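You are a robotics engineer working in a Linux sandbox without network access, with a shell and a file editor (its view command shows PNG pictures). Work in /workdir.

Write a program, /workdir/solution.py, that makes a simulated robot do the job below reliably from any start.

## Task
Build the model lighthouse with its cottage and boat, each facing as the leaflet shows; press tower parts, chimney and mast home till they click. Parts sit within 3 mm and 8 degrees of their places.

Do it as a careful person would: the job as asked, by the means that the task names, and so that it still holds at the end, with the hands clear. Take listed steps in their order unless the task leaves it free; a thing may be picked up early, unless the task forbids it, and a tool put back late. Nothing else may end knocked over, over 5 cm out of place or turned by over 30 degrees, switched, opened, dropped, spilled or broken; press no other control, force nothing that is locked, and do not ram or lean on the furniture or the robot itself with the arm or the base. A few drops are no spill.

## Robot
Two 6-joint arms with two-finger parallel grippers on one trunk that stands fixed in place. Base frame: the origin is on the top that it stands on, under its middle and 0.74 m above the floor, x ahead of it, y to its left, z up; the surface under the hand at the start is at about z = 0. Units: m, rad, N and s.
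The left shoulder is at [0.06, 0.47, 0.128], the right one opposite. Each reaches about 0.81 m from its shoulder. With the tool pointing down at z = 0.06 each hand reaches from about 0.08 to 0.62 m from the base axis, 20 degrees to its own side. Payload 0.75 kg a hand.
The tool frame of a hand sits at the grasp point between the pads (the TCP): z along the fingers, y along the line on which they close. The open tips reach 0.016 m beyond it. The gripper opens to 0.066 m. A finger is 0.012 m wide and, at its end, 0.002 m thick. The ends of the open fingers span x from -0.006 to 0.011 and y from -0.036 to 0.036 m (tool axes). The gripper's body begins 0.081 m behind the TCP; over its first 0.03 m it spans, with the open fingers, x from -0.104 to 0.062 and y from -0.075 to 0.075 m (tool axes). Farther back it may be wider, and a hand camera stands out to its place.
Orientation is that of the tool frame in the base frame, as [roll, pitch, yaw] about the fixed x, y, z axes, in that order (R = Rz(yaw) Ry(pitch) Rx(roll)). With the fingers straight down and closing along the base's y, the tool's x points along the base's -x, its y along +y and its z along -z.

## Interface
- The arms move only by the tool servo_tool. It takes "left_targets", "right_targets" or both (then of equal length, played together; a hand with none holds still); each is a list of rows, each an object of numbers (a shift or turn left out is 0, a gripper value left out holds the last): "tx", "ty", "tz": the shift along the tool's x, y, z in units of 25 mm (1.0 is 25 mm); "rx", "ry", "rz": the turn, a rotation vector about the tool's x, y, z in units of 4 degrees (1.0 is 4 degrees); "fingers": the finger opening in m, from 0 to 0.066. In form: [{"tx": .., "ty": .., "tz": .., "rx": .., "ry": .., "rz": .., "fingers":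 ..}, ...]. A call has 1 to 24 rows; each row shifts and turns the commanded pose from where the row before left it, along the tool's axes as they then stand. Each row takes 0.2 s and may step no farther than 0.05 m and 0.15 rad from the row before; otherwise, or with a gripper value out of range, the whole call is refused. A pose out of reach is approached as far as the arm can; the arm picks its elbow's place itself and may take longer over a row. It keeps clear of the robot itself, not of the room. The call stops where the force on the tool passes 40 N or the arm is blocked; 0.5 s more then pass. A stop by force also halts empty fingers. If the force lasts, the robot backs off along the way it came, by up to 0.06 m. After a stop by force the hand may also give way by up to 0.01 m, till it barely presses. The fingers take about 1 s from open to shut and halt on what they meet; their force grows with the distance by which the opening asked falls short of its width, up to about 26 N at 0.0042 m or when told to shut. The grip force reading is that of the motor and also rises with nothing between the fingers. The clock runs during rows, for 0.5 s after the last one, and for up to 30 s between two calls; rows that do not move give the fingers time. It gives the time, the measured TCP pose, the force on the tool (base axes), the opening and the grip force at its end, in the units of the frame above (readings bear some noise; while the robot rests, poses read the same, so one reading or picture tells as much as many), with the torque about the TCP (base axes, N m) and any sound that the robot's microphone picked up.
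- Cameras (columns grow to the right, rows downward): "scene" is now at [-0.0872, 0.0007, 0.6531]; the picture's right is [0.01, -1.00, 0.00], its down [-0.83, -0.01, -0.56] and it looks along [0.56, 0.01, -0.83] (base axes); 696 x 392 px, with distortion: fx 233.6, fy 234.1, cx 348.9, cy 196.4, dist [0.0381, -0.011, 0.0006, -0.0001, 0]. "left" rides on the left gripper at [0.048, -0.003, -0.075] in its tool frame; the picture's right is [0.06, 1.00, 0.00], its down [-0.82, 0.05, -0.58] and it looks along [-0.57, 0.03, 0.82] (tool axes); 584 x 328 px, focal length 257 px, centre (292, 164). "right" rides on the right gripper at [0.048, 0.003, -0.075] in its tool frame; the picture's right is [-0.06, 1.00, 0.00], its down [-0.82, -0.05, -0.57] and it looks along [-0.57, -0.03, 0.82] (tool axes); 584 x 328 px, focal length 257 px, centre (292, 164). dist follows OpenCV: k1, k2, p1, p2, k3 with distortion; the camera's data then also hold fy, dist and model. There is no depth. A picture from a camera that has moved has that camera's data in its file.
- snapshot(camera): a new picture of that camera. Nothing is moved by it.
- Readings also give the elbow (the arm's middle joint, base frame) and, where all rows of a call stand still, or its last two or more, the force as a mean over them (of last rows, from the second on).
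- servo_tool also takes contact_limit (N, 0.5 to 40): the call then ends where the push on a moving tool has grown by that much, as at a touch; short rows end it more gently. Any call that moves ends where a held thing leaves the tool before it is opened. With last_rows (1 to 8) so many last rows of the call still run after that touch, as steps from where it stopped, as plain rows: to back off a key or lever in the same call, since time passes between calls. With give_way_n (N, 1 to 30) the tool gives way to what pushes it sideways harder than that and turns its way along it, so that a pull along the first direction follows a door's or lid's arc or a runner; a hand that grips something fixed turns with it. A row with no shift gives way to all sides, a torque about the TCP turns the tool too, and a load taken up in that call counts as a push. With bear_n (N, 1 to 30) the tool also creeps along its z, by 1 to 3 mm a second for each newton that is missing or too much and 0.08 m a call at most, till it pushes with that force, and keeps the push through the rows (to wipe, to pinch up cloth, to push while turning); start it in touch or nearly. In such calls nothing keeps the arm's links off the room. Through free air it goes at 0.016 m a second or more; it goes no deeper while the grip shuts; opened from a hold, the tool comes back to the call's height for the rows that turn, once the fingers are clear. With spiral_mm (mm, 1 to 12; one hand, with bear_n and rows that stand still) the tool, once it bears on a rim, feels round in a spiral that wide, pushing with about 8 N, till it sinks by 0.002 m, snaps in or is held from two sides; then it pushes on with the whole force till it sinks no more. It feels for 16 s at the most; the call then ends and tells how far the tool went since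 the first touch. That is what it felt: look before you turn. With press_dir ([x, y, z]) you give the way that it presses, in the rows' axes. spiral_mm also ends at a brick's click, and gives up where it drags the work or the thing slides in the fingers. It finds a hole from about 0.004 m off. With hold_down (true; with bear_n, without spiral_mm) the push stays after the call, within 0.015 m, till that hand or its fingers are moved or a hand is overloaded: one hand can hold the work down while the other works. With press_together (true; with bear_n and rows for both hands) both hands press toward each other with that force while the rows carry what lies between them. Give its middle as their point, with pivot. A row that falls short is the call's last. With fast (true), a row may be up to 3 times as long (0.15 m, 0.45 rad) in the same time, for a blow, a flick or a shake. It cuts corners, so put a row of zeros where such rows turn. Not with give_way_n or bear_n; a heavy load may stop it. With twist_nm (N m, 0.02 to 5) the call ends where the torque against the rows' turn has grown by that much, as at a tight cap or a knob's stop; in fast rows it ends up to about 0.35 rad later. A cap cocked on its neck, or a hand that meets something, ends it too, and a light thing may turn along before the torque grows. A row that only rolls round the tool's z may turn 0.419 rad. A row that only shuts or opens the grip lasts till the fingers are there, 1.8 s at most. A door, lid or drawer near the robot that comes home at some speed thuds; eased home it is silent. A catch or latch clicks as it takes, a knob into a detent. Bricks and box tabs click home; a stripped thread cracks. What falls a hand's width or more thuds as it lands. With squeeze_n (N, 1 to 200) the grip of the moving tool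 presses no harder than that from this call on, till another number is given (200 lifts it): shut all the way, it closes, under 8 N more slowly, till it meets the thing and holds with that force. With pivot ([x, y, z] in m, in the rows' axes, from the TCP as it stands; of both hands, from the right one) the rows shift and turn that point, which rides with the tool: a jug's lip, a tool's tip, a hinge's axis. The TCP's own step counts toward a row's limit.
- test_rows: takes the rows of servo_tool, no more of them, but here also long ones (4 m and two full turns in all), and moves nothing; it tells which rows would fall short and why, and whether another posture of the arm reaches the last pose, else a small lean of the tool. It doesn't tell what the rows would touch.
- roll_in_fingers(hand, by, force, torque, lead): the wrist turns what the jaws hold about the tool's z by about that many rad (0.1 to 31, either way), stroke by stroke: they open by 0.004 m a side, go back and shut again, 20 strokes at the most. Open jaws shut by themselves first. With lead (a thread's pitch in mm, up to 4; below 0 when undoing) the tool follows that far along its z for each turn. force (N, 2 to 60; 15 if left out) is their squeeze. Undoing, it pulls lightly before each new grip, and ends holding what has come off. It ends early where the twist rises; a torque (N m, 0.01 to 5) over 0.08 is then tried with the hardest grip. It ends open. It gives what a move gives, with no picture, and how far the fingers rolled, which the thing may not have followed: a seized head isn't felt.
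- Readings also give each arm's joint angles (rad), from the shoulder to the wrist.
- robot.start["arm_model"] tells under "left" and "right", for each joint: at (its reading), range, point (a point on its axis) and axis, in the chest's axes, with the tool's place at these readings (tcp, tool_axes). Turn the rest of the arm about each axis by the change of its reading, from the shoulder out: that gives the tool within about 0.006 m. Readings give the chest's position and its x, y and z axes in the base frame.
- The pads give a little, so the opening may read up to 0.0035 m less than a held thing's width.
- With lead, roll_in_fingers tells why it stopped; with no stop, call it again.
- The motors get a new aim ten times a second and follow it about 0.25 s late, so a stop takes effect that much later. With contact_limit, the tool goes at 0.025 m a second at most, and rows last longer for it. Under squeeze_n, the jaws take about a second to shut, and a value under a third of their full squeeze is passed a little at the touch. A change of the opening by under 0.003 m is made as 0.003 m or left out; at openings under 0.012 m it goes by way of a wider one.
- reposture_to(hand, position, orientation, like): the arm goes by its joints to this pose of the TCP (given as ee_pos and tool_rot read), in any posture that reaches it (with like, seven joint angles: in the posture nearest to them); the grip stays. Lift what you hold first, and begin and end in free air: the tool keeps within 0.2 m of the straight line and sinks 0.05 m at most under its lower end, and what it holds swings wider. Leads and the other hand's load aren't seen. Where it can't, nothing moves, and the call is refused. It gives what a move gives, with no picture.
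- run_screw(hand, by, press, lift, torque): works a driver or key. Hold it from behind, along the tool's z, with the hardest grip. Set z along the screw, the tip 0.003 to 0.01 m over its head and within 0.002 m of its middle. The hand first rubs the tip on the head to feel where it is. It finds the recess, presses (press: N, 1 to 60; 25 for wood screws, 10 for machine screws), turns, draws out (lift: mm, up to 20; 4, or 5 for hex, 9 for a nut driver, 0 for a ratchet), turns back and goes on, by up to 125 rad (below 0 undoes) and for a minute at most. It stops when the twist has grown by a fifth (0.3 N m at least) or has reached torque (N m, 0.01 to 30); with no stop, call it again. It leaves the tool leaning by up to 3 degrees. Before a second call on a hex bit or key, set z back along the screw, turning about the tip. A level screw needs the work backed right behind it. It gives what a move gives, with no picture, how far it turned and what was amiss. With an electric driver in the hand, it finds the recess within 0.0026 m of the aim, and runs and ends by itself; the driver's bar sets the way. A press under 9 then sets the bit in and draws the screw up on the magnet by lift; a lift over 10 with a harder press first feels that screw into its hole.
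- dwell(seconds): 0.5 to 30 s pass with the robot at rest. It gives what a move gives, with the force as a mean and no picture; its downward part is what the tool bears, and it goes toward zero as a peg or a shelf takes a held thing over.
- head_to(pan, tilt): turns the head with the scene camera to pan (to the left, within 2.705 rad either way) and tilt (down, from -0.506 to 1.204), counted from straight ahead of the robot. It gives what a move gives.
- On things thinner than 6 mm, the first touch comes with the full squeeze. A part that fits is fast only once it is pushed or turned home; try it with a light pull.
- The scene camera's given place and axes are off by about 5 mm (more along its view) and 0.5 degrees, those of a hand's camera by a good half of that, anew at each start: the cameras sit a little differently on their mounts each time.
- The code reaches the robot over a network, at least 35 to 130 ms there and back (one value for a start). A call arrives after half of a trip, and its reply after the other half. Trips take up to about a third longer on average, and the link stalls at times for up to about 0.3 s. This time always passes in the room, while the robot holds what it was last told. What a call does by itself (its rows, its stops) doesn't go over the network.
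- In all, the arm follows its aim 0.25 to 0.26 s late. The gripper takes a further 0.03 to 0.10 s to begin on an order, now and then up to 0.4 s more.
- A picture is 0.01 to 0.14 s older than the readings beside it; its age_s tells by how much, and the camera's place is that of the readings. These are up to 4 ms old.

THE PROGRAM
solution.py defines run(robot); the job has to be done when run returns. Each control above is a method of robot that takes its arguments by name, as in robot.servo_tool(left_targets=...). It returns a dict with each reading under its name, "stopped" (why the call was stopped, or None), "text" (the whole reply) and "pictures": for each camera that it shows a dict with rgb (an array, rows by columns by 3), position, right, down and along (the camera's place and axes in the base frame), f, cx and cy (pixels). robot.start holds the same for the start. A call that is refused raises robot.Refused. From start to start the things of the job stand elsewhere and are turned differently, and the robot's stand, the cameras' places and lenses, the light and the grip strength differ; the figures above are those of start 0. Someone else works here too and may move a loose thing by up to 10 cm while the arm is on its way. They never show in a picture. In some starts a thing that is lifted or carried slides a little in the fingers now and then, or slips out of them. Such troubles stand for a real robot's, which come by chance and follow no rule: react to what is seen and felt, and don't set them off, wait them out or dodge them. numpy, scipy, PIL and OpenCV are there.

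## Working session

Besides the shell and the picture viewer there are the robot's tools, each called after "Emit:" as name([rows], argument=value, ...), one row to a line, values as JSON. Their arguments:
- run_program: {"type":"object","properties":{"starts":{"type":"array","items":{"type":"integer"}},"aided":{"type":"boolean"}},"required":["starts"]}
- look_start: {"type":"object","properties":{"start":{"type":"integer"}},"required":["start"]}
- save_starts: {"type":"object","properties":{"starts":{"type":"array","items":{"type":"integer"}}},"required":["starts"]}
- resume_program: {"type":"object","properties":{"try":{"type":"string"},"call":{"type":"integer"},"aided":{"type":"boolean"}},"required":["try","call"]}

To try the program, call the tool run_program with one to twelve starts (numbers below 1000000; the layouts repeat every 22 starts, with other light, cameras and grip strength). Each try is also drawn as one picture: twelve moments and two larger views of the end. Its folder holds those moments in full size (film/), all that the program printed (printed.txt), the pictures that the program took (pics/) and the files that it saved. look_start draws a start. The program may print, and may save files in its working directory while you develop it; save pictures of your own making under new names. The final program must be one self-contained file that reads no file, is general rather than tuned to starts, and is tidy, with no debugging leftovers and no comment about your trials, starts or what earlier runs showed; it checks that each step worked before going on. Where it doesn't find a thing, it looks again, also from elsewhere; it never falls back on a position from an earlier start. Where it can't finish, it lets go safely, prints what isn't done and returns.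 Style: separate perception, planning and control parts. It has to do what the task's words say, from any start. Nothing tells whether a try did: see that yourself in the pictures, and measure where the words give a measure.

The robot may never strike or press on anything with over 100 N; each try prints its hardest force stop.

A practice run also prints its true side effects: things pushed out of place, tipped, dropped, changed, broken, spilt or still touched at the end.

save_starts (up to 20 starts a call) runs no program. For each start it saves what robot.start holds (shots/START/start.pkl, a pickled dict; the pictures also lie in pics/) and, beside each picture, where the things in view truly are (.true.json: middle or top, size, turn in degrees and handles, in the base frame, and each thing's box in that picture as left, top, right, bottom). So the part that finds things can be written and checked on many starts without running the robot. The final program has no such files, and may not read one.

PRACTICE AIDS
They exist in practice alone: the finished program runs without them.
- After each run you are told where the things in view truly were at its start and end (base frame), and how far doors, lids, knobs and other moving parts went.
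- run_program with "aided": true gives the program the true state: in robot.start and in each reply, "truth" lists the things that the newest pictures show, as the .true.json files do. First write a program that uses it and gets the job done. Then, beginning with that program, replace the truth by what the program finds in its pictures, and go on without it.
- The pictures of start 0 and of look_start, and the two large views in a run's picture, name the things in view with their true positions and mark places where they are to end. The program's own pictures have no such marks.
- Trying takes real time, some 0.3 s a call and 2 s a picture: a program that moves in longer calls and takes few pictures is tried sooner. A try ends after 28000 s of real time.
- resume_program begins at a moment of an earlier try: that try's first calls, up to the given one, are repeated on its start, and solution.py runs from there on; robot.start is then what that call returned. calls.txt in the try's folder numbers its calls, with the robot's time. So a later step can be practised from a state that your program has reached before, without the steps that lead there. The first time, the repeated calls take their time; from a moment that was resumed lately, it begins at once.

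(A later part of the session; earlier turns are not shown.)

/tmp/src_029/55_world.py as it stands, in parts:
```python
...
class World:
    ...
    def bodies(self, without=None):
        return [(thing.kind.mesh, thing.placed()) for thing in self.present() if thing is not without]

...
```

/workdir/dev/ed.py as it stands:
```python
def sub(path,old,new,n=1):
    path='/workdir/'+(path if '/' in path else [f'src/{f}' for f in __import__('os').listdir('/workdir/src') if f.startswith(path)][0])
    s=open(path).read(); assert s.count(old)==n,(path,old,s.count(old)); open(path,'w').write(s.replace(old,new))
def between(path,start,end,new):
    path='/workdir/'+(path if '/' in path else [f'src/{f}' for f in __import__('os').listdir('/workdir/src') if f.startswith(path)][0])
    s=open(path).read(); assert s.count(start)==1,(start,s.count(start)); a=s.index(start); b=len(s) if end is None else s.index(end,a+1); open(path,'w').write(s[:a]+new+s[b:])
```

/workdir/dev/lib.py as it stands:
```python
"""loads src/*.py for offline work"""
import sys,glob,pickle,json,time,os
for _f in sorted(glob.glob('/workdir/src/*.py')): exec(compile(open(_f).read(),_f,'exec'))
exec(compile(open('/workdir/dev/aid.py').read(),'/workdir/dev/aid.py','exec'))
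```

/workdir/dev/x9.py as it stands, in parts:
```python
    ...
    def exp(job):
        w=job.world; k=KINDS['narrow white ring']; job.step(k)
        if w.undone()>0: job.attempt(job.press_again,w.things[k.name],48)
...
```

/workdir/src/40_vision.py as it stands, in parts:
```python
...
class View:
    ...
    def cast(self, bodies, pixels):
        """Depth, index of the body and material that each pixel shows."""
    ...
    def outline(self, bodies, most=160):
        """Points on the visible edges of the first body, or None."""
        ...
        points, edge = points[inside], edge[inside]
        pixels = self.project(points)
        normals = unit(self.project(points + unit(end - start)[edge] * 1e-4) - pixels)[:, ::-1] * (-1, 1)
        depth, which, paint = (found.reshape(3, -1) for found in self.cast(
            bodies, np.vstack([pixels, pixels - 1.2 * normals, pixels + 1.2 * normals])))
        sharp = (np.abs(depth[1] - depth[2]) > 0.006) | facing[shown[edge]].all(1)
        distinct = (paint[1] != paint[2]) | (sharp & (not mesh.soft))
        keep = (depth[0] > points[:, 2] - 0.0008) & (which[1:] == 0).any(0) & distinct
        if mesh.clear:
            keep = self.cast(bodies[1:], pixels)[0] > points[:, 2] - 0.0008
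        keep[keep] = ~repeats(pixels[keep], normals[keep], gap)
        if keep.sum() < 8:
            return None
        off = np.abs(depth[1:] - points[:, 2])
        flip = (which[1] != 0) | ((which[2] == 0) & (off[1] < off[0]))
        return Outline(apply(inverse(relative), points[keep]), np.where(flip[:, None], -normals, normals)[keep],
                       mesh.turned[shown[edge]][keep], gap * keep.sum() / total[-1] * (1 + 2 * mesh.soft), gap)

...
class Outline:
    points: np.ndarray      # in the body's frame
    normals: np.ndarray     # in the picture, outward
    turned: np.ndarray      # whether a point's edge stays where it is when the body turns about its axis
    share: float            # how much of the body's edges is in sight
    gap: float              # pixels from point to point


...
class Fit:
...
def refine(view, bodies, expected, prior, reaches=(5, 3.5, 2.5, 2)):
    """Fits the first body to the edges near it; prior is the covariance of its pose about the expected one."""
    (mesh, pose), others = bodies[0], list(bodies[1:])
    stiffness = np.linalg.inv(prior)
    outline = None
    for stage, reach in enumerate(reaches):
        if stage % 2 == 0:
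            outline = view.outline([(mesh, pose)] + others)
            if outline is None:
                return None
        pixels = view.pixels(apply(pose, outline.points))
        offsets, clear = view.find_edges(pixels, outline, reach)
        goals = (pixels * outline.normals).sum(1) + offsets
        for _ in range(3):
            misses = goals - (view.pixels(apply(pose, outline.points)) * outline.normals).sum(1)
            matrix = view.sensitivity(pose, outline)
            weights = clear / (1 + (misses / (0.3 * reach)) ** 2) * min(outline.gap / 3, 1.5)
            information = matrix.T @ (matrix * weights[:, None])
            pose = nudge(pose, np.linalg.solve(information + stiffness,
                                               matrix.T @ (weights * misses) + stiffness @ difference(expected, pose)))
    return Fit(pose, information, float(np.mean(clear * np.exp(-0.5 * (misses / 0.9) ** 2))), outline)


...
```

```bash
cd /workdir && ls /tmp/rp/ && time python3 dev/t42.py glass
```

```text
029_start1
029_start1.pkl
029_start2
029_start2.pkl
029_start3
029_start3.pkl
029_start5
029_start5.pkl
1 497 0 true  1 grasp  1 0.36 [ 0.4 -0.0 -0.9 |  -0   0   0] t 1 0.36 [ 0.4 -0.0 -0.9 |  -0   0   0] t 1 0.36 [ 0.4 -0.0 -0.9 |  -0   0   0] t 1
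1 500 1 true  0 grasp  0 0.30 [ 0.4  0.0 -1.0 |  -0  -0   0] t 1 0.25 [ 2.0 -1.0 -5.6 |  -1   9   1] t 9 0.22 [ 1.8 -0.2 -6.4 |  -5   7   4] t10
1 505 2 true  8 grasp  8 0.50 [ 0.3  0.1 -0.8 |  -0  -0   0] t 8 0.50 [ 0.4  0.1 -0.8 |  -0  -0   0] t 8 0.50 [ 0.4  0.1 -0.9 |  -0  -0   0] t 8
1 513 3 true  8 grasp  9 0.56 [ 0.5 -0.0 -1.1 |  -0  -0   0] t 9 0.56 [ 0.5 -0.0 -1.1 |  -0  -0   0] t 9 0.56 [ 0.5 -0.0 -1.1 |  -0  -0   0] t 9
1 530 4 true  7 grasp  9 0.51 [ 0.2  0.1 -0.6 |  -0   1   0] t 8 0.51 [ 0.3  0.1 -0.7 |  -0   1   0] t 8 0.50 [ 0.3  0.1 -0.7 |  -0   1   0] t 8
1 538 5 true 15 grasp 16 0.56 [ 0.4 -0.0 -0.9 |  -0   1   0] t15 0.56 [ 0.5 -0.0 -0.9 |  -0   1   0] t15 0.56 [ 0.5 -0.0 -0.9 |  -0   1   0] t15
1 555 6 true  6 grasp  9 0.45 [ 0.2  0.1 -0.9 |  -0   3   0] t 6 0.31 [ 0.4 -0.1 -2.9 |   0   9  -0] t 4 0.35 [ 0.1  0.2 -2.2 |  -0   7   0] t 3
1 563 7 true  6 grasp  9 0.53 [ 0.5  0.0 -1.0 |  -0   3   0] t 6 0.49 [ 0.5 -0.0 -1.1 |  -0   3   0] t 6 0.35 [ 1.2  2.4 -3.3 |  -3   8   3] t 2
1 583 8 true  3 grasp  9 0.39 [-0.3  0.0 -0.7 |  -1   6   0] t 3 0.40 [-0.5  0.1 -1.0 |  -0   8   0] t 2 0.34 [-0.4  0.1 -1.6 |  -0   8   0] t 2
1 591 9 true  3 grasp  9 0.45 [-0.0  0.1 -1.2 |  -0   6   0] t 3 0.48 [ 0.2  0.0 -2.0 |  -0   8   0] t 2 0.40 [ 0.3  0.1 -2.5 |  -0   9   0] t 1
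1 619 10 true  2 grasp  9 0.37 [-0.1 -0.0 -1.1 |  -0   6   0] t 3 0.39 [ 0.0 -0.0 -1.3 |  -1   7   1] t 2 0.31 [ 0.2  0.0 -2.1 |  -0   8   0] t 1
1 670 0 true  0 grasp  0 0.40 [ 0.7 -0.1  0.2 |  -0  -0   0] t 0 0.42 [ 0.7 -0.1  0.2 |  -0  -0   0] t 0 0.40 [ 0.7 -0.1  0.2 |  -0  -0   0] t 0
1 673 1 true  0 grasp  0 0.43 [ 0.6  0.0  0.2 |  -0  -0   0] t 0 0.43 [ 0.6  0.0  0.2 |  -0  -0   0] t 0 0.43 [ 0.6  0.0  0.2 |  -0  -0   0] t 0
1 678 2 true  0 grasp  0 0.42 [ 0.6  0.0  0.1 |  -0  -0   0] t 0 0.42 [ 0.6  0.0  0.1 |  -0  -0   0] t 0 0.42 [ 0.6  0.0  0.0 |  -0  -0   0] t 0
1 686 3 true  0 grasp  0 0.48 [ 0.8 -0.0 -0.2 |  -0  -0   0] t 0 0.48 [ 0.8 -0.0 -0.2 |  -0  -0   0] t 0 0.54 [ 0.8 -0.0 -0.2 |  -0  -0   0] t 0
2 479 0 true  0 grasp  0 0.40 [ 0.3 -0.2 -0.8 |  -0  -0   0] t 0 0.41 [ 0.4 -0.2 -0.8 |  -0  -0   0] t 0 0.41 [ 0.4 -0.2 -0.8 |  -0  -0   0] t 0
2 482 1 true  1 grasp  1 0.36 [ 0.6  0.1 -1.2 |   0  -0  -0] t 1 0.36 [ 0.6  0.1 -1.2 |   0  -0  -0] t 1 0.36 [ 0.6  0.1 -1.2 |   0  -0  -0] t 1
2 487 2 true  0 grasp  0 0.38 [ 0.6  0.0 -1.2 |   0  -0  -0] t 1 0.38 [ 0.7  0.0 -1.3 |   0  -0  -0] t 0 0.38 [ 0.7  0.0 -1.3 |   0  -0  -0] t 1
2 495 3 true  1 grasp  0 0.46 [ 0.8 -0.0 -1.4 |   0  -0  -0] t 0 0.47 [ 0.8  0.0 -1.4 |   0  -0  -0] t 0 0.47 [ 0.8  0.0 -1.4 |   0  -0  -0] t 0
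3 726 0 true  0 grasp  1 0.25 [ 0.2  0.0 -0.3 |  -0  -0   0] t 0 0.25 [ 0.2 -0.0 -0.3 |  -0  -0   0] t 0 0.25 [ 0.2 -0.0 -0.4 |  -0  -0   0] t 0
3 729 1 true 12 grasp 13 0.26 [ 0.4  0.3 -0.9 |   0  -1  -0] t14 0.26 [ 0.4  0.3 -0.9 |   0  -1  -0] t14 0.26 [ 0.4  0.3 -0.9 |   0  -1  -0] t14
3 734 2 true 14 grasp 14 0.29 [ 0.5  0.3 -1.2 |   0  -1  -0] t15 0.29 [ 0.5  0.3 -1.3 |   0  -1  -0] t15 0.29 [ 0.5  0.3 -1.3 |   0  -1  -0] t15
3 742 3 true 15 grasp 15 0.33 [ 0.6  0.2 -1.1 |   0  -0  -0] t16 0.33 [ 0.7  0.2 -1.2 |   0  -1  -0] t16 0.33 [ 0.7  0.2 -1.2 |  -0  -1   0] t16
3 760 4 true 26 grasp 15 0.23 [-0.2  0.2 -1.1 |   0  -3  -0] t17 0.30 [ 0.1  0.1 -0.7 |  -1  -8   1] t23 0.30 [ 0.1  0.1 -0.7 |  -1  -8   1] t23
3 768 5 true 26 grasp 15 0.24 [-0.4  0.1 -1.1 |   0  -2  -0] t17 0.32 [ 1.0  0.3 -1.3 |   0 -12  -0] t27 0.25 [-1.5  0.1 -5.5 |   3  14  -2] t 3
3 786 6 true 20 grasp 14 0.26 [-0.2 -0.0 -1.8 |  -0  -3   0] t17 0.30 [-0.0  0.1 -1.3 |  -0  -7   0] t21 0.21 [-1.1  0.1 -6.3 |   3  13  -2] t 2
3 794 7 true 21 grasp 15 0.35 [-0.4  0.1 -1.4 |  -0  -3   0] t18 0.35 [ 0.0  0.3 -1.4 |   0  -7  -0] t22 0.24 [-2.3 -0.1 -4.6 |   1  13  -0] t 2
3 810 8 true 20 grasp 14 0.26 [-0.4  0.0 -1.7 |  -0  -3   0] t17 0.29 [-0.2  0.3 -1.3 |   0  -7  -0] t20 0.22 [-2.1 -0.2 -5.3 |   1  13  -1] t 2
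3 818 9 true 21 grasp 15 0.29 [-0.5  0.1 -1.3 |  -0  -3   0] t18 0.30 [-0.1  0.2 -1.3 |   0  -7  -0] t22 0.24 [-0.8  0.4 -6.4 |   5  13  -3] t 6
3 844 10 true 20 grasp 14 0.21 [-0.8  0.3 -1.2 |   0  -3  -0] t17 0.25 [-0.4  0.1 -1.1 |  -1  -6   0] t20 0.23 [ 0.1  0.5 -1.2 |   1 -10  -1] t24
3 895 0 true  1 grasp  1 0.31 [-0.5  0.0 -0.2 |   0  -1  -0] t 1 0.31 [-0.5  0.1 -0.2 |   0  -1  -0] t 1 0.31 [-0.5  0.1 -0.2 |   0  -1  -0] t 1
3 898 1 true  1 grasp  1 0.29 [-0.4 -0.0 -0.3 |   0  -1  -0] t 0 0.29 [-0.5 -0.0 -0.3 |   0  -1  -0] t 0 0.29 [-0.5 -0.0 -0.3 |   0  -1  -0] t 0
3 903 2 true  1 grasp  1 0.30 [-0.2 -0.1 -0.5 |   0  -1  -0] t 0 0.30 [-0.1 -0.1 -0.6 |   0  -1  -0] t 0 0.30 [-0.1 -0.1 -0.6 |   1  -1  -0] t 0
3 911 3 true  1 grasp  1 0.34 [-0.1 -0.1 -0.6 |   0  -1  -0] t 1 0.34 [-0.1 -0.1 -0.7 |   0  -1  -0] t 1 0.34 [-0.1 -0.1 -0.7 |   0  -1  -0] t 1
3 937 4 true 25 grasp  1 0.14 [ 0.4 -0.4 -0.6 |   1  -0  -1] t 1 0.17 [-2.3 -1.3 -5.9 |   0  13  -0] t14 0.27 [-9.6  0.2 -12.5 |   6   8  -5] t12
3 945 5 true 41 grasp 15 0.19 [ 0.1 -1.0 -0.6 |  -1   0   1] t14 0.28 [-1.3  2.6 -4.7 |  -0  13   0] t 2 0.26 [-1.5  1.2 -6.2 |  -3  15   2] t 3
3 961 6 true 40 grasp 14 0.16 [-0.1 -0.3 -0.2 |  -0   0   0] t13 0.25 [-1.7  0.1 -2.2 |   0 -11   0] t24 0.24 [-2.6  1.7 -6.2 |  -3  13   2] t 3
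3 969 7 true 41 grasp 14 0.22 [-0.2  1.7 -0.6 |   1  -0  -1] t15 0.31 [-3.0  2.0 -5.2 |  -1  13   1] t 2 0.31 [ 8.0  1.6 21.7 |   2 -37  -1] t52
3 985 8 true 40 grasp 15 0.19 [-2.1 -0.5 -1.8 |  -0   0   0] t14 0.26 [-1.5 -0.4 -2.3 |  -2 -12   1] t27 0.27 [-9.4 -0.6 -12.7 |   0  16  -0] t 5
3 993 9 true 47 grasp 21 0.25 [ 0.0  0.4 -1.0 |   0   1  -0] t20 0.30 [-4.9  0.2 -6.3 |  -0  12   0] t11 0.30 [-5.9  0.9 -5.5 |   1  12  -1] t10
3 1018 10 true 38 grasp 56 0.11 [-0.1  0.1 -0.5 |  -0   0   0] t56 0.23 [-1.1  0.0  0.5 |  -0 -20   0] t41 0.25 [-0.9  0.1  0.4 |   0 -21   0] t41
real	0m16.276s
user	0m16.132s
sys	0m0.414s
```

```bash
cd /workdir && cat dev/t43.py; cat dev/lib.py | head -60; python3 dev/t42.py glass 497,513,479,726,742,794,903,911 >/dev/null; ls pics
```

```text
exec(open('/workdir/dev/t42.py').read().split("if __name__")[0])
ims=[]
for c in CASES:
    if c['kind']!=sys.argv[1] or '%s:%d'%(c['run'][-1],c['n']) not in sys.argv[2:]: continue
    v,k,P,others=setup(c); f=fitit(c,v,k,P,others,spread(.5*MM,1*DEG)+slipcov(c,P,3*MM,2*DEG))
    m=v.pixels(apply(P,k.mesh.middle)[None])[0]; h=int(k.mesh.radius*257/norm(P[:3,3]-v.pose[:3,3])*1.0)+2
    v.image=c['pic']['rgb'].astype('f4')
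    ims.append(label(draw(v,[(k.mesh,f.pose)]+others,[0],s=240/h,crop=(int(m[0]-h*.7),int(m[1]-h),int(1.4*h),2*h),gamma=.6),'%d'%c['n']))
sheet(ims,5)
"""loads src/*.py for offline work"""
import sys,glob,pickle,json,time,os
for _f in sorted(glob.glob('/workdir/src/*.py')): exec(compile(open(_f).read(),_f,'exec'))
exec(compile(open('/workdir/dev/aid.py').read(),'/workdir/dev/aid.py','exec'))
a.png
b.png
```

View /workdir/pics/a.png

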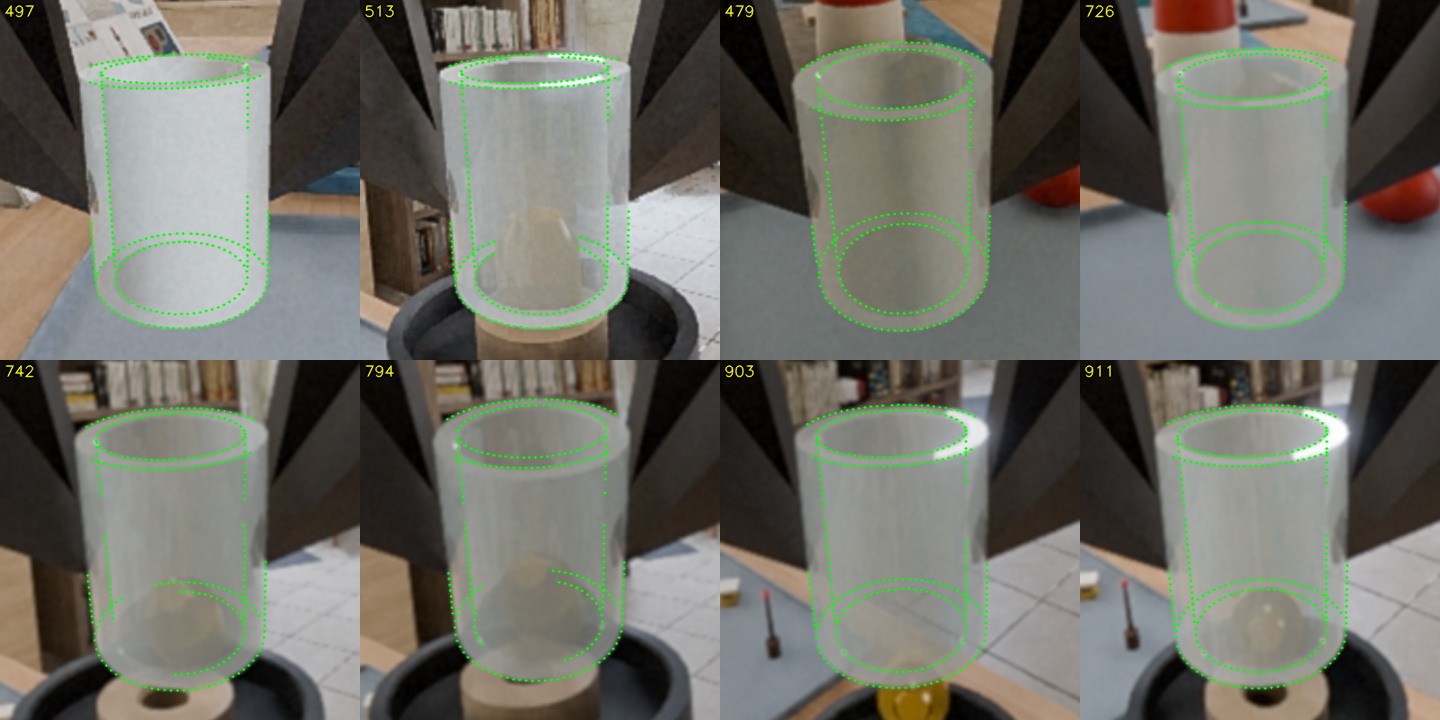

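```bash
cd /workdir && PYTHONPATH=dev python3 - <<'E'
from ed import *
sub('40',"""        if mesh.clear:
            keep = self.cast(bodies[1:], pixels)[0] > points[:, 2] - 0.0008
""","""        plain = keep.copy()
        if mesh.clear:
            keep = self.cast(bodies[1:], pixels)[0] > points[:, 2] - 0.0008
""")
sub('40',"mesh.turned[shown[edge]][keep], gap *","mesh.turned[shown[edge]][keep], plain[keep], gap *")
sub('40',"""    share: float            # how much of the body's edges is in sight
    gap""","""    plain: np.ndarray       # whether a point is seen directly, and not through the body
    share: float            # how much of the body's edges is in sight
    gap""")
sub('40',"""    return Fit(pose, information, float(np.mean(clear * np.exp(-0.5 * (misses / 0.9) ** 2))), outline)""",
"""    hits = clear * np.exp(-0.5 * (misses / 0.9) ** 2)
    return Fit(pose, information, float(hits.sum() / (np.maximum(outline.plain, hits).sum() + 1e-6)), outline)""")
E
python3 dev/t42.py glass
```

```text
1 497 0 true  1 grasp  1 0.61 [ 0.4 -0.0 -0.9 |  -0   0   0] t 1 0.60 [ 0.4 -0.0 -0.9 |  -0   0   0] t 1 0.61 [ 0.4 -0.0 -0.9 |  -0   0   0] t 1
1 500 1 true  0 grasp  0 0.55 [ 0.4  0.0 -1.0 |  -0  -0   0] t 1 0.59 [ 2.0 -1.0 -5.6 |  -1   9   1] t 9 0.50 [ 1.8 -0.2 -6.4 |  -5   7   4] t10
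1 505 2 true  8 grasp  8 0.80 [ 0.3  0.1 -0.8 |  -0  -0   0] t 8 0.80 [ 0.4  0.1 -0.8 |  -0  -0   0] t 8 0.79 [ 0.4  0.1 -0.9 |  -0  -0   0] t 8
1 513 3 true  8 grasp  9 0.85 [ 0.5 -0.0 -1.1 |  -0  -0   0] t 9 0.85 [ 0.5 -0.0 -1.1 |  -0  -0   0] t 9 0.85 [ 0.5 -0.0 -1.1 |  -0  -0   0] t 9
1 530 4 true  7 grasp  9 0.80 [ 0.2  0.1 -0.6 |  -0   1   0] t 8 0.81 [ 0.3  0.1 -0.7 |  -0   1   0] t 8 0.81 [ 0.3  0.1 -0.7 |  -0   1   0] t 8
1 538 5 true 15 grasp 16 0.85 [ 0.4 -0.0 -0.9 |  -0   1   0] t15 0.85 [ 0.5 -0.0 -0.9 |  -0   1   0] t15 0.85 [ 0.5 -0.0 -0.9 |  -0   1   0] t15
1 555 6 true  6 grasp  9 0.76 [ 0.2  0.1 -0.9 |  -0   3   0] t 6 0.66 [-2.0  0.3 -0.3 |   1   9  -0] t 4 0.64 [-2.0  0.4 -0.4 |   1   9  -1] t 5
1 563 7 true  6 grasp  9 0.81 [ 0.5  0.0 -1.0 |  -0   3   0] t 6 0.76 [ 0.5 -0.0 -1.1 |  -0   3   0] t 6 0.65 [ 1.3  1.8 -3.1 |  -5   9   4] t 4
1 583 8 true  3 grasp  9 0.70 [-0.2  0.1 -0.8 |  -0   6   0] t 3 0.68 [-0.5  0.1 -1.0 |  -0   8   0] t 2 0.66 [ 0.7  1.3 -4.0 |  -6   8   5] t 5
1 591 9 true  3 grasp  9 0.77 [-0.0  0.1 -1.2 |  -0   6   0] t 3 0.83 [ 0.2  0.0 -2.0 |  -0   8   0] t 2 0.77 [ 0.3  0.1 -2.5 |  -0   9   0] t 1
1 619 10 true  2 grasp  9 0.74 [-0.1 -0.0 -1.1 |  -0   6   0] t 3 0.78 [ 0.0 -0.0 -1.3 |  -1   7   1] t 2 0.74 [ 0.2  0.0 -2.0 |  -0   8   0] t 1
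1 670 0 true  0 grasp  0 0.92 [ 0.7 -0.1  0.2 |  -0  -0   0] t 0 0.93 [ 0.7 -0.1  0.2 |  -0  -0   0] t 0 0.92 [ 0.7 -0.1  0.2 |  -0  -0   0] t 0
1 673 1 true  0 grasp  0 0.79 [ 0.6  0.0  0.2 |  -0  -0   0] t 0 0.80 [ 0.6  0.0  0.2 |  -0  -0   0] t 0 0.80 [ 0.6  0.0  0.2 |  -0  -0   0] t 0
1 678 2 true  0 grasp  0 0.81 [ 0.6  0.0  0.1 |  -0  -0   0] t 0 0.82 [ 0.6  0.0  0.1 |  -0  -0   0] t 0 0.81 [ 0.6  0.0  0.0 |  -0  -0   0] t 0
1 686 3 true  0 grasp  0 0.88 [ 0.8 -0.0 -0.2 |  -0  -0   0] t 0 0.88 [ 0.8 -0.0 -0.2 |  -0  -0   0] t 0 0.90 [ 0.8 -0.0 -0.2 |  -0  -0   0] t 0
2 479 0 true  0 grasp  0 0.69 [ 0.3 -0.2 -0.8 |  -0  -0   0] t 0 0.70 [ 0.4 -0.2 -0.8 |  -0  -0   0] t 0 0.70 [ 0.4 -0.2 -0.8 |  -0  -0   0] t 0
2 482 1 true  1 grasp  1 0.62 [ 0.6  0.1 -1.2 |   0  -0  -0] t 1 0.62 [ 0.6  0.1 -1.2 |   0  -0  -0] t 1 0.62 [ 0.6  0.1 -1.2 |   0  -0  -0] t 1
2 487 2 true  0 grasp  0 0.65 [ 0.6  0.0 -1.2 |   0  -0  -0] t 1 0.65 [ 0.7  0.0 -1.3 |   0  -0  -0] t 0 0.65 [ 0.7  0.0 -1.3 |   0  -0  -0] t 1
2 495 3 true  1 grasp  0 0.70 [ 0.8 -0.0 -1.4 |   0  -0  -0] t 0 0.70 [ 0.8  0.0 -1.4 |   0  -0  -0] t 0 0.70 [ 0.8  0.0 -1.4 |   0  -0  -0] t 0
3 726 0 true  0 grasp  1 0.46 [ 0.2  0.0 -0.3 |  -0  -0   0] t 0 0.45 [ 0.2 -0.0 -0.3 |  -0  -0   0] t 0 0.45 [ 0.2 -0.0 -0.4 |  -0  -0   0] t 0
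3 729 1 true 12 grasp 13 0.45 [ 0.4  0.3 -0.9 |   0  -1  -0] t14 0.45 [ 0.4  0.3 -0.9 |   0  -1  -0] t14 0.50 [-3.3  0.3 -4.7 |   1  14  -1] t 2
3 734 2 true 14 grasp 14 0.49 [ 0.5  0.3 -1.2 |   0  -1  -0] t15 0.52 [-1.5 -0.0 -5.0 |   1  13  -1] t 1 0.49 [ 0.5  0.3 -1.3 |   0  -1  -0] t15
3 742 3 true 15 grasp 15 0.51 [ 0.6  0.2 -1.1 |   0  -0  -0] t16 0.51 [ 0.7  0.2 -1.2 |   0  -1  -0] t16 0.51 [ 0.7  0.2 -1.2 |  -0  -1   0] t16
3 760 4 true 26 grasp 15 0.38 [-0.2  0.2 -1.1 |   0  -3  -0] t17 0.49 [ 0.1  0.1 -0.7 |  -1  -8   1] t23 0.51 [-1.3 -0.3 -5.6 |   1  14  -1] t 5
3 768 5 true 26 grasp 15 0.38 [-0.4  0.1 -1.1 |   0  -2  -0] t17 0.49 [ 1.0  0.3 -1.3 |   0 -12  -0] t27 0.52 [-1.5  0.1 -5.5 |   3  14  -2] t 3
3 786 6 true 20 grasp 14 0.45 [-0.2 -0.0 -1.8 |  -0  -3   0] t17 0.49 [-0.0  0.1 -1.3 |  -0  -7   0] t21 0.49 [-1.1  0.1 -6.3 |   3  13  -2] t 2
3 794 7 true 21 grasp 15 0.51 [-0.4  0.1 -1.4 |  -0  -3   0] t18 0.53 [ 0.0  0.3 -1.4 |   0  -7  -0] t22 0.51 [-3.1 -0.6 -4.0 |  -2  14   1] t 4
3 810 8 true 20 grasp 14 0.44 [-0.4  0.0 -1.7 |  -0  -3   0] t17 0.57 [-4.0 -0.0 -3.1 |   0  14  -0] t 1 0.52 [-2.1 -0.2 -5.3 |   1  13  -1] t 2
3 818 9 true 21 grasp 15 0.44 [-0.5  0.1 -1.3 |  -0  -3   0] t18 0.47 [-0.2  0.2 -1.3 |   0  -7  -0] t22 0.47 [-0.8  0.4 -6.4 |   5  13  -3] t 6
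3 844 10 true 20 grasp 14 0.37 [-0.8  0.3 -1.2 |   0  -3  -0] t17 0.43 [-0.4  0.1 -1.1 |  -1  -6   0] t20 0.38 [-0.8  0.4 -1.2 |   1  -4  -0] t18
3 895 0 true  1 grasp  1 0.54 [-0.5  0.0 -0.2 |   0  -1  -0] t 1 0.54 [-0.5  0.1 -0.2 |   0  -1  -0] t 1 0.54 [-0.5  0.1 -0.2 |   0  -1  -0] t 1
3 898 1 true  1 grasp  1 0.50 [-0.4 -0.0 -0.3 |   0  -1  -0] t 0 0.50 [-0.5 -0.0 -0.3 |   0  -1  -0] t 0 0.50 [-0.5 -0.0 -0.3 |   0  -1  -0] t 0
3 903 2 true  1 grasp  1 0.52 [-0.2 -0.1 -0.5 |   0  -1  -0] t 0 0.52 [-0.1 -0.1 -0.6 |   0  -1  -0] t 0 0.52 [-0.1 -0.1 -0.6 |   1  -1  -0] t 0
3 911 3 true  1 grasp  1 0.58 [-0.1 -0.1 -0.6 |   0  -1  -0] t 1 0.58 [-0.1 -0.1 -0.7 |   0  -1  -0] t 1 0.58 [-0.1 -0.1 -0.7 |   0  -1  -0] t 1
3 937 4 true 25 grasp  1 0.23 [ 0.4 -0.4 -0.6 |   1  -0  -1] t 1 0.39 [-2.3 -1.3 -5.9 |   0  13  -0] t14 0.54 [-12.1  1.0 -10.0 |   7   8  -5] t12
3 945 5 true 41 grasp 15 0.27 [ 0.1 -1.0 -0.6 |  -1   0   1] t14 0.46 [-1.9 -0.3 -4.5 |   2  10  -1] t 6 0.51 [-1.5  1.2 -6.2 |  -3  15   2] t 3
3 961 6 true 40 grasp 14 0.25 [-0.1 -0.3 -0.2 |  -0   0   0] t13 0.40 [-1.7  0.1 -2.2 |   0 -11   0] t24 0.53 [-2.6  1.7 -6.2 |  -3  13   2] t 3
3 969 7 true 41 grasp 14 0.32 [-0.2  1.7 -0.6 |   1  -0  -1] t15 0.51 [-3.0  2.0 -5.2 |  -1  13   1] t 2 0.50 [-3.6  0.8 -4.6 |  -1  14   1] t 2
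3 985 8 true 40 grasp 15 0.32 [-2.1 -0.5 -1.8 |  -0   0   0] t14 0.41 [-1.5 -0.4 -2.3 |  -1 -12   1] t27 0.54 [-9.4 -0.6 -12.7 |   0  16  -0] t 5
3 993 9 true 47 grasp 21 0.35 [ 0.0  0.4 -1.0 |   0   1  -0] t20 0.59 [-4.9  0.2 -6.3 |  -0  12   0] t11 0.59 [-5.9  0.9 -5.5 |   1  12  -1] t10
3 1018 10 true 38 grasp 56 0.16 [-0.1  0.1 -0.5 |  -0   0   0] t56 0.40 [-1.1  0.0  0.5 |  -0 -20   0] t41 0.41 [-0.9  0.1  0.4 |   0 -21   0] t41
```

```bash
cd /workdir && grep -n "no free path" runs/029_*/log.txt | head; for s in 1 2 3 5; do echo s$s; grep -o "[a-z]* [0-9.]*!" runs/029_start$s/log.txt | awk '{print $1}' | sort | uniq -c | tr '\n' ' '; echo; done; grep -n "!" runs/029_start[25]/log.txt | grep look | head -20; python3 dev/sm.py runs/029_start1 -q | tail -30
```

```text
runs/029_start3/log.txt:1062:TROUBLE 1059 there is no free path for the right arm
s1
     13 !       1 holde 
s2
     10 !       1 holde 
s3
     12 !       7 beaco       1 glass       1 holde 
s5
     18 !       1 holde 
runs/029_start2/log.txt:167:  look 179 r st 0.83 beaco 0.63 holde 0.11! wwr 0.83  err[0.3 -2.5 0.0] tilt 0/0
runs/029_start5/log.txt:234:  look 243 r st 0.87 dome 0.81 beaco 0.52 holde 0.24! nwr 0.76 nrr 0.79  err[-0.9 -1.6 -0.1] tilt 0/0
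```

```bash
cd /workdir && sed -n 1040,1075p runs/029_start3/log.txt | cut -c1-200; cat dev/sm.py; python3 dev/sm.py 029_start1 -q | tail -40
```

```text
    1050 lower3 e[-160.2 22.6 0.8] lag 259 83 -17 66 160 -116 F 1 1 -5 op 28.8 
    1051 lower6 e[5.4 -24.0 8.0] lag 210 100 -40 81 167 -151 F -0 2 6 op 28.8 
    1052 lower9 e[6.6 -29.5 3.0] lag 45 124 -86 139 157 -269 F 1 2 5 op 28.8 
    1053 cmd e[32.8 -3.5 -1.5] lag -280 118 -112 258 15 -467 F -1 1 5 op 28.8 
  !! 1054  thud, thud
    1054 grip e[31.7 -2.9 -1.2] lag -343 119 -113 281 -2 -507 F 0 1 1 op 46.8 
    1055 creep e[24.5 9.8 2.9] lag 275 132 -115 11 200 -85 F 2 -2 -8 op 46.8 
    1056 creep e[7.3 3.4 1.8] lag 83 125 -111 115 152 -201 F 2 -0 -8 op 46.8 
    1057 creep e[7.4 3.3 -3.2] lag 83 150 -148 137 185 -227 F 3 -0 -8 op 46.8 
    1058 creep e[7.8 3.6 -5.6] lag 151 170 -180 121 227 -193 F 2 -2 -8 op 46.8 
== 1059 examine glass [ 0.094 -0.373  0.412]
  examined True  err[-376.9 -77.6 388.1] tilt 180/44
TROUBLE 1059 no arm can bring the glass to its place
TROUBLE 1059 no arm can bring the glass to its place
TROUBLE 1059 no arm can bring the glass to its place
TROUBLE 1059 no arm can bring the glass to its place
TROUBLE 1059 no arm can bring the glass to its place
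TROUBLE 1059 no arm can bring the glass to its place
TROUBLE 1059 no arm can bring the glass to its place
TROUBLE 1059 no arm can bring the glass to its place
TROUBLE 1059 no arm can bring the glass to its place
TROUBLE 1059 no arm can bring the glass to its place
TROUBLE 1059 there is no free path for the right arm
"""one line per move. usage: sm.py runglob [-q: only moves with trouble]"""
import sys,glob,re
quiet='-q' in sys.argv
for d in [d for a in sys.argv[1:] if a[0]!='-' for d in sorted(glob.glob('/workdir/runs/'+a+'*'))]:
    L=open(d+'/log.txt').read().split('\n'); print('#',d.split('/')[-1]); rows=[]; cur=None; low=False
    def ab(s):
        for a,b in(('wide red ring','wrr'),('wide white ring','wwr'),('narrow red ring','nrr'),('narrow white ring','nwr')): s=s.replace(a,b)
        return s
    for l in map(ab,L):
        t=l.split()
        if not t: continue
        if t[0]=='==':
            if t[2] in('fit','set_down') and cur and cur['k']=='pick': cur['s']+=' > %s%s'%('' if t[2]=='fit' else 'DOWN ',t[8]); cur['k']=t[2]; continue
            cur=dict(k=t[2],s='%s '%t[1]+(' '.join([t[3],t[4][0].upper()+t[8]]+[t[5]]*(t[5]!='exact')) if t[2]=='pick' else ' '.join(t[2:4] if t[2]=='examine' else t[2:9])),x='',tries=0,press=0,q=1,bad=False); rows.append(cur)
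        elif cur is None: continue
        elif t[0]=='TROUBLE': cur['x']+=' [T%s %s]'%(t[1],' '.join(t[2:])[:70]); cur['bad']=True
        elif t[0]=='REFUSED': cur['x']+=' [REF %s]'%' '.join(t[1:])[:70]; cur['bad']=True
        elif t[0]=='!!':
            if 'stopped' not in l: cur['x']+=' '+''.join(t[2:])[:20]
        elif t[0]=='sits':
            if not ' True ' in l: cur['x']+=' NOSIT'+l[l.index('['):]; cur['bad']=True
        elif t[0]=='examined': cur['x']+=' '+' '.join(t[1:]); cur['bad']|=t[1]!='True'
        elif t[0]=='recognised': cur['x']+=' '+t[1]
        elif t[0]=='facings': cur['x']+=' m'+t[-1]
        elif t[0]=='look':
            for n,q in re.findall(r'([a-z]+) (\d\.\d\d!?)',l.split('err')[0]):
                if float(q.rstrip('!'))<.4: cur['x']+=' %s@%s:%s'%(n,t[1],q[1:])
        elif t[0]=='Traceback': cur['x']+=' EXC '+[x for x in L if x.strip()][-1][:100]; cur['bad']=True
        elif t[0]=='accept': cur['x']+=' '+' '.join(t[1:]).replace(' owed 0','')
        if len(t)>1 and t[0].isdigit():
            if t[1][:5]=='lower' and not low: cur['tries']+=1
            if t[1][:5]=='press': cur['press']=max(cur['press'],int(t[1][5:]))
            low=t[1][:5]=='lower'
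    for r in rows:
        if not quiet or r['bad'] or r['tries']>2: print(' ',r['s'],('x%d p%d'%(r['tries'],r['press']))*(r['k']=='fit' or r['press']>0),r['x'][:400])
# 029_start1
  403 beacon R35 > 33 x1 p0  holde@410:.27 holde@414:.25 holde@419:.17! NOSIT[1.3 0.8 0.4 | 4.0 -5.7 0.0] [T456 the beacon doesn't sit in its place]
  466 glass R40 > 40 x6 p0  pop pop snap [T609 the glass doesn't go onto its peg]
  1271 review   NOSIT[0.4 2.9 -1.6 | 1.9 -0.3 1.6]
  1284 review   NOSIT[-1.4 0.0 2.9 | -0.9 -4.1 -1.8]
```

```bash
cd /workdir && sed -n 1010,1040p runs/029_start3/log.txt | cut -c1-200; cat dev/aid.py
```

```text
    999 lower3 e[0.5 -0.2 0.3] lag -7 2 -6 -9 3 3 F -1 1 7 op 28.8  rel[-0.2 -0.4 20.4] tilt 12.6
    1000 lower6 e[0.7 -0.4 0.0] lag -7 7 -2 -9 9 -5 F -2 -1 8 op 28.8  rel[0.4 -0.7 20.5] tilt 12.6
    1001 lower9 e[-0.5 0.5 -0.2] lag -10 12 0 -2 15 -12 F -1 0 10 op 28.8  rel[-0.0 -0.3 20.3] tilt 12.7
    1002 lower0 e[-0.2 0.7 -0.2] lag -10 -3 -6 -7 0 2 F -4 -2 3 op 28.8  rel[-0.2 0.4 20.1] tilt 12.6
    1003 lower3 e[1.5 -1.5 0.8] lag -8 4 -8 -10 9 1 F -4 -2 6 op 28.8  rel[1.4 -1.0 20.9] tilt 12.9
    1004 lower6 e[0.1 -0.1 -0.0] lag -8 7 -3 -12 12 2 F 1 2 10 op 28.8  rel[1.5 -1.1 20.9] tilt 12.9
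    1005 lower9 e[-1.2 0.8 -0.6] lag -10 11 1 -13 10 1 F 2 2 12 op 28.8  rel[0.2 -0.4 20.3] tilt 12.6
    1006 cmd e[-0.7 1.0 0.1] lag -2 -18 -8 1 5 1 F 7 6 3 op 28.8  rel[-0.4 0.7 20.4] tilt 12.9
    1007 creep e[-2.5 -0.4 -4.0] lag -4 -3 -25 1 10 0 F -11 -8 -5 op 28.8  rel[-2.4 -0.3 24.0] tilt 0.4
    1008 creep e[-1.0 0.1 -1.2] lag -3 -7 -17 0 1 0 F -11 -8 -6 op 28.8  rel[-1.0 0.0 39.8] tilt 0.4
TROUBLE 1008 the glass doesn't go onto its peg
== 1008 back off
    1009 cmd e[-0.1 0.0 0.0] lag 0 -19 -6 0 0 0 F 1 1 0 op 28.8  rel[-1.1 0.0 39.8] tilt 0.4
    1010 grip e[-0.1 0.0 0.0] lag 0 -19 -6 0 0 0 F 2 2 1 op 28.8  rel[-1.1 0.0 39.8] tilt 0.4
    1011 creep e[-0.7 -1.4 -4.9] lag 0 -3 -29 2 12 2 F -9 -8 -7 op 28.8  rel[-1.8 -1.4 45.2] tilt 0.6
    1012 creep e[-0.3 -0.4 -1.3] lag -1 -5 -21 8 5 -1 F -11 -9 -8 op 28.8  rel[-1.3 -0.5 59.1] tilt 0.7
    1013 creep e[-1.7 -0.3 -0.1] lag -4 1 -31 11 10 -2 F -12 -10 -8 op 28.8 
    1014 creep e[-0.8 1.2 -0.8] lag -6 0 -33 10 14 0 F -13 -10 -7 op 28.8 
== 1015 set_down glass right exact w31 lean -46 at [ 0.057 -0.126  0.017] q [ 1.95  0.46  1.93 -0.71  1.34 -0.61]
REFUSED 1017 reposture_to it found no way there; nothing moved
    1017 travel e[36.2 82.2 211.8] lag 211 237 502 -118 -51 -29 F 0 1 7 op 28.8 
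  look 1018 r glass 0.14!  err[-7.5 1.7 0.6] tilt 38/68
    1020 creep e[31.8 83.0 222.5] lag 0 0 0 0 0 0 F 2 -7 -0 op 28.8 
    1023 creep e[118.4 64.9 366.2] lag 490 446 531 -440 52 -64 F -1 -8 -9 op 28.8 
    1025 creep e[29.4 117.6 280.8] lag 0 0 0 0 0 0 F 2 -5 -2 op 28.8 
    1028 creep e[154.2 50.2 407.9] lag 0 0 0 0 0 0 F -3 -6 -8 op 28.8 
    1033 creep e[173.1 80.6 357.9] lag 0 0 0 0 0 0 F -5 -7 -8 op 28.8 
    1038 creep e[148.3 105.8 337.5] lag 0 0 0 0 0 0 F -4 -7 -5 op 28.8 
    1043 creep e[123.6 120.2 342.1] lag 0 0 0 0 0 0 F -6 -8 -6 op 28.8 
    1044 lower0 e[104.9 -159.8 38.3] lag 0 0 0 0 0 0 F 1 0 2 op 28.8 
    1050 lower3 e[-160.2 22.6 0.8] lag 259 83 -17 66 160 -116 F 1 1 -5 op 28.8 
np.set_printoptions(suppress=True, precision=3, linewidth=190)
TRUE={'model island':'island','tower foot':'foot','wide red tower ring':'wide red ring','wide white tower ring':'wide white ring','narrow red tower ring':'narrow red ring','narrow white tower ring':'narrow white ring',
 'tower gallery':'gallery','model beacon':'beacon','lantern glass':'glass','lantern dome':'dome','model cottage':'cottage','cottage roof':'roof','model chimney':'chimney','model fishing boat':'boat','wheelhouse':'wheelhouse','model mast':'mast',
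 'first lighthouse tray':'right tray','second lighthouse tray':'left tray','lighthouse leaflet':'leaflet'}
def true_pose(t):
    c=np.array(t['centre'])
    if t['tilt']>45:
        R=turn(2,t['yaw']*DEG)@turn(0,np.pi/2); return frame(c-R[:,2]*t['size'][2]/2,R)
    return frame([c[0],c[1],t['foot_top_z'][0]],turn(2,t['yaw']*DEG))
def draw(view,bodies,ks=None,s=2,crop=None,rot=True,gamma=.8):
    im=cv2.resize((255*(view.image[...,::-1]/255)**gamma).clip(0,255).astype('u1'),None,fx=s,fy=s,interpolation=cv2.INTER_CUBIC)
    for k in (range(len(bodies)) if ks is None else ks):
        o=view.outline([bodies[k]]+bodies[:k]+bodies[k+1:],250)
        if o is None: continue
        for p in (view.pixels(apply(bodies[k][1],o.points))+.5)*s-.5: cv2.circle(im,(int(round(p[0]*4)),int(round(p[1]*4))),3,(0,255,0),-1,cv2.LINE_AA,2)
    if crop is not None:
        x0,y0,w,h=crop; x0=int(np.clip(x0,0,view.size[0]-w)); y0=int(np.clip(y0,0,view.size[1]-h)); im=im[int(y0*s):int(y0*s)+int(h*s),int(x0*s):int(x0*s)+int(w*s)]
    return np.ascontiguousarray(im[::-1,::-1] if rot else im)
def sheet(ims,c,name='/workdir/pics/a.png'):
    H=max(i.shape[0] for i in ims);W=max(i.shape[1] for i in ims)
    ims=[np.pad(i,((0,H-i.shape[0]),(0,W-i.shape[1]),(0,0))) for i in ims]
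    while len(ims)%c: ims.append(ims[0]*0)
    cv2.imwrite(name,np.vstack([np.hstack(ims[i:i+c]) for i in range(0,len(ims),c)]))
def label(im,text):
    for k,t in enumerate(text.split('\n')): cv2.putText(im,t,(4,16+16*k),0,.5,(0,0,0),3,cv2.LINE_AA); cv2.putText(im,t,(4,16+16*k),0,.5,(0,255,255),1,cv2.LINE_AA)
    return im
def six(d): return '[%s | %s]'%(' '.join('%.1f'%v for v in d[:3]/MM),' '.join('%.1f'%v for v in d[3:]/DEG))
```

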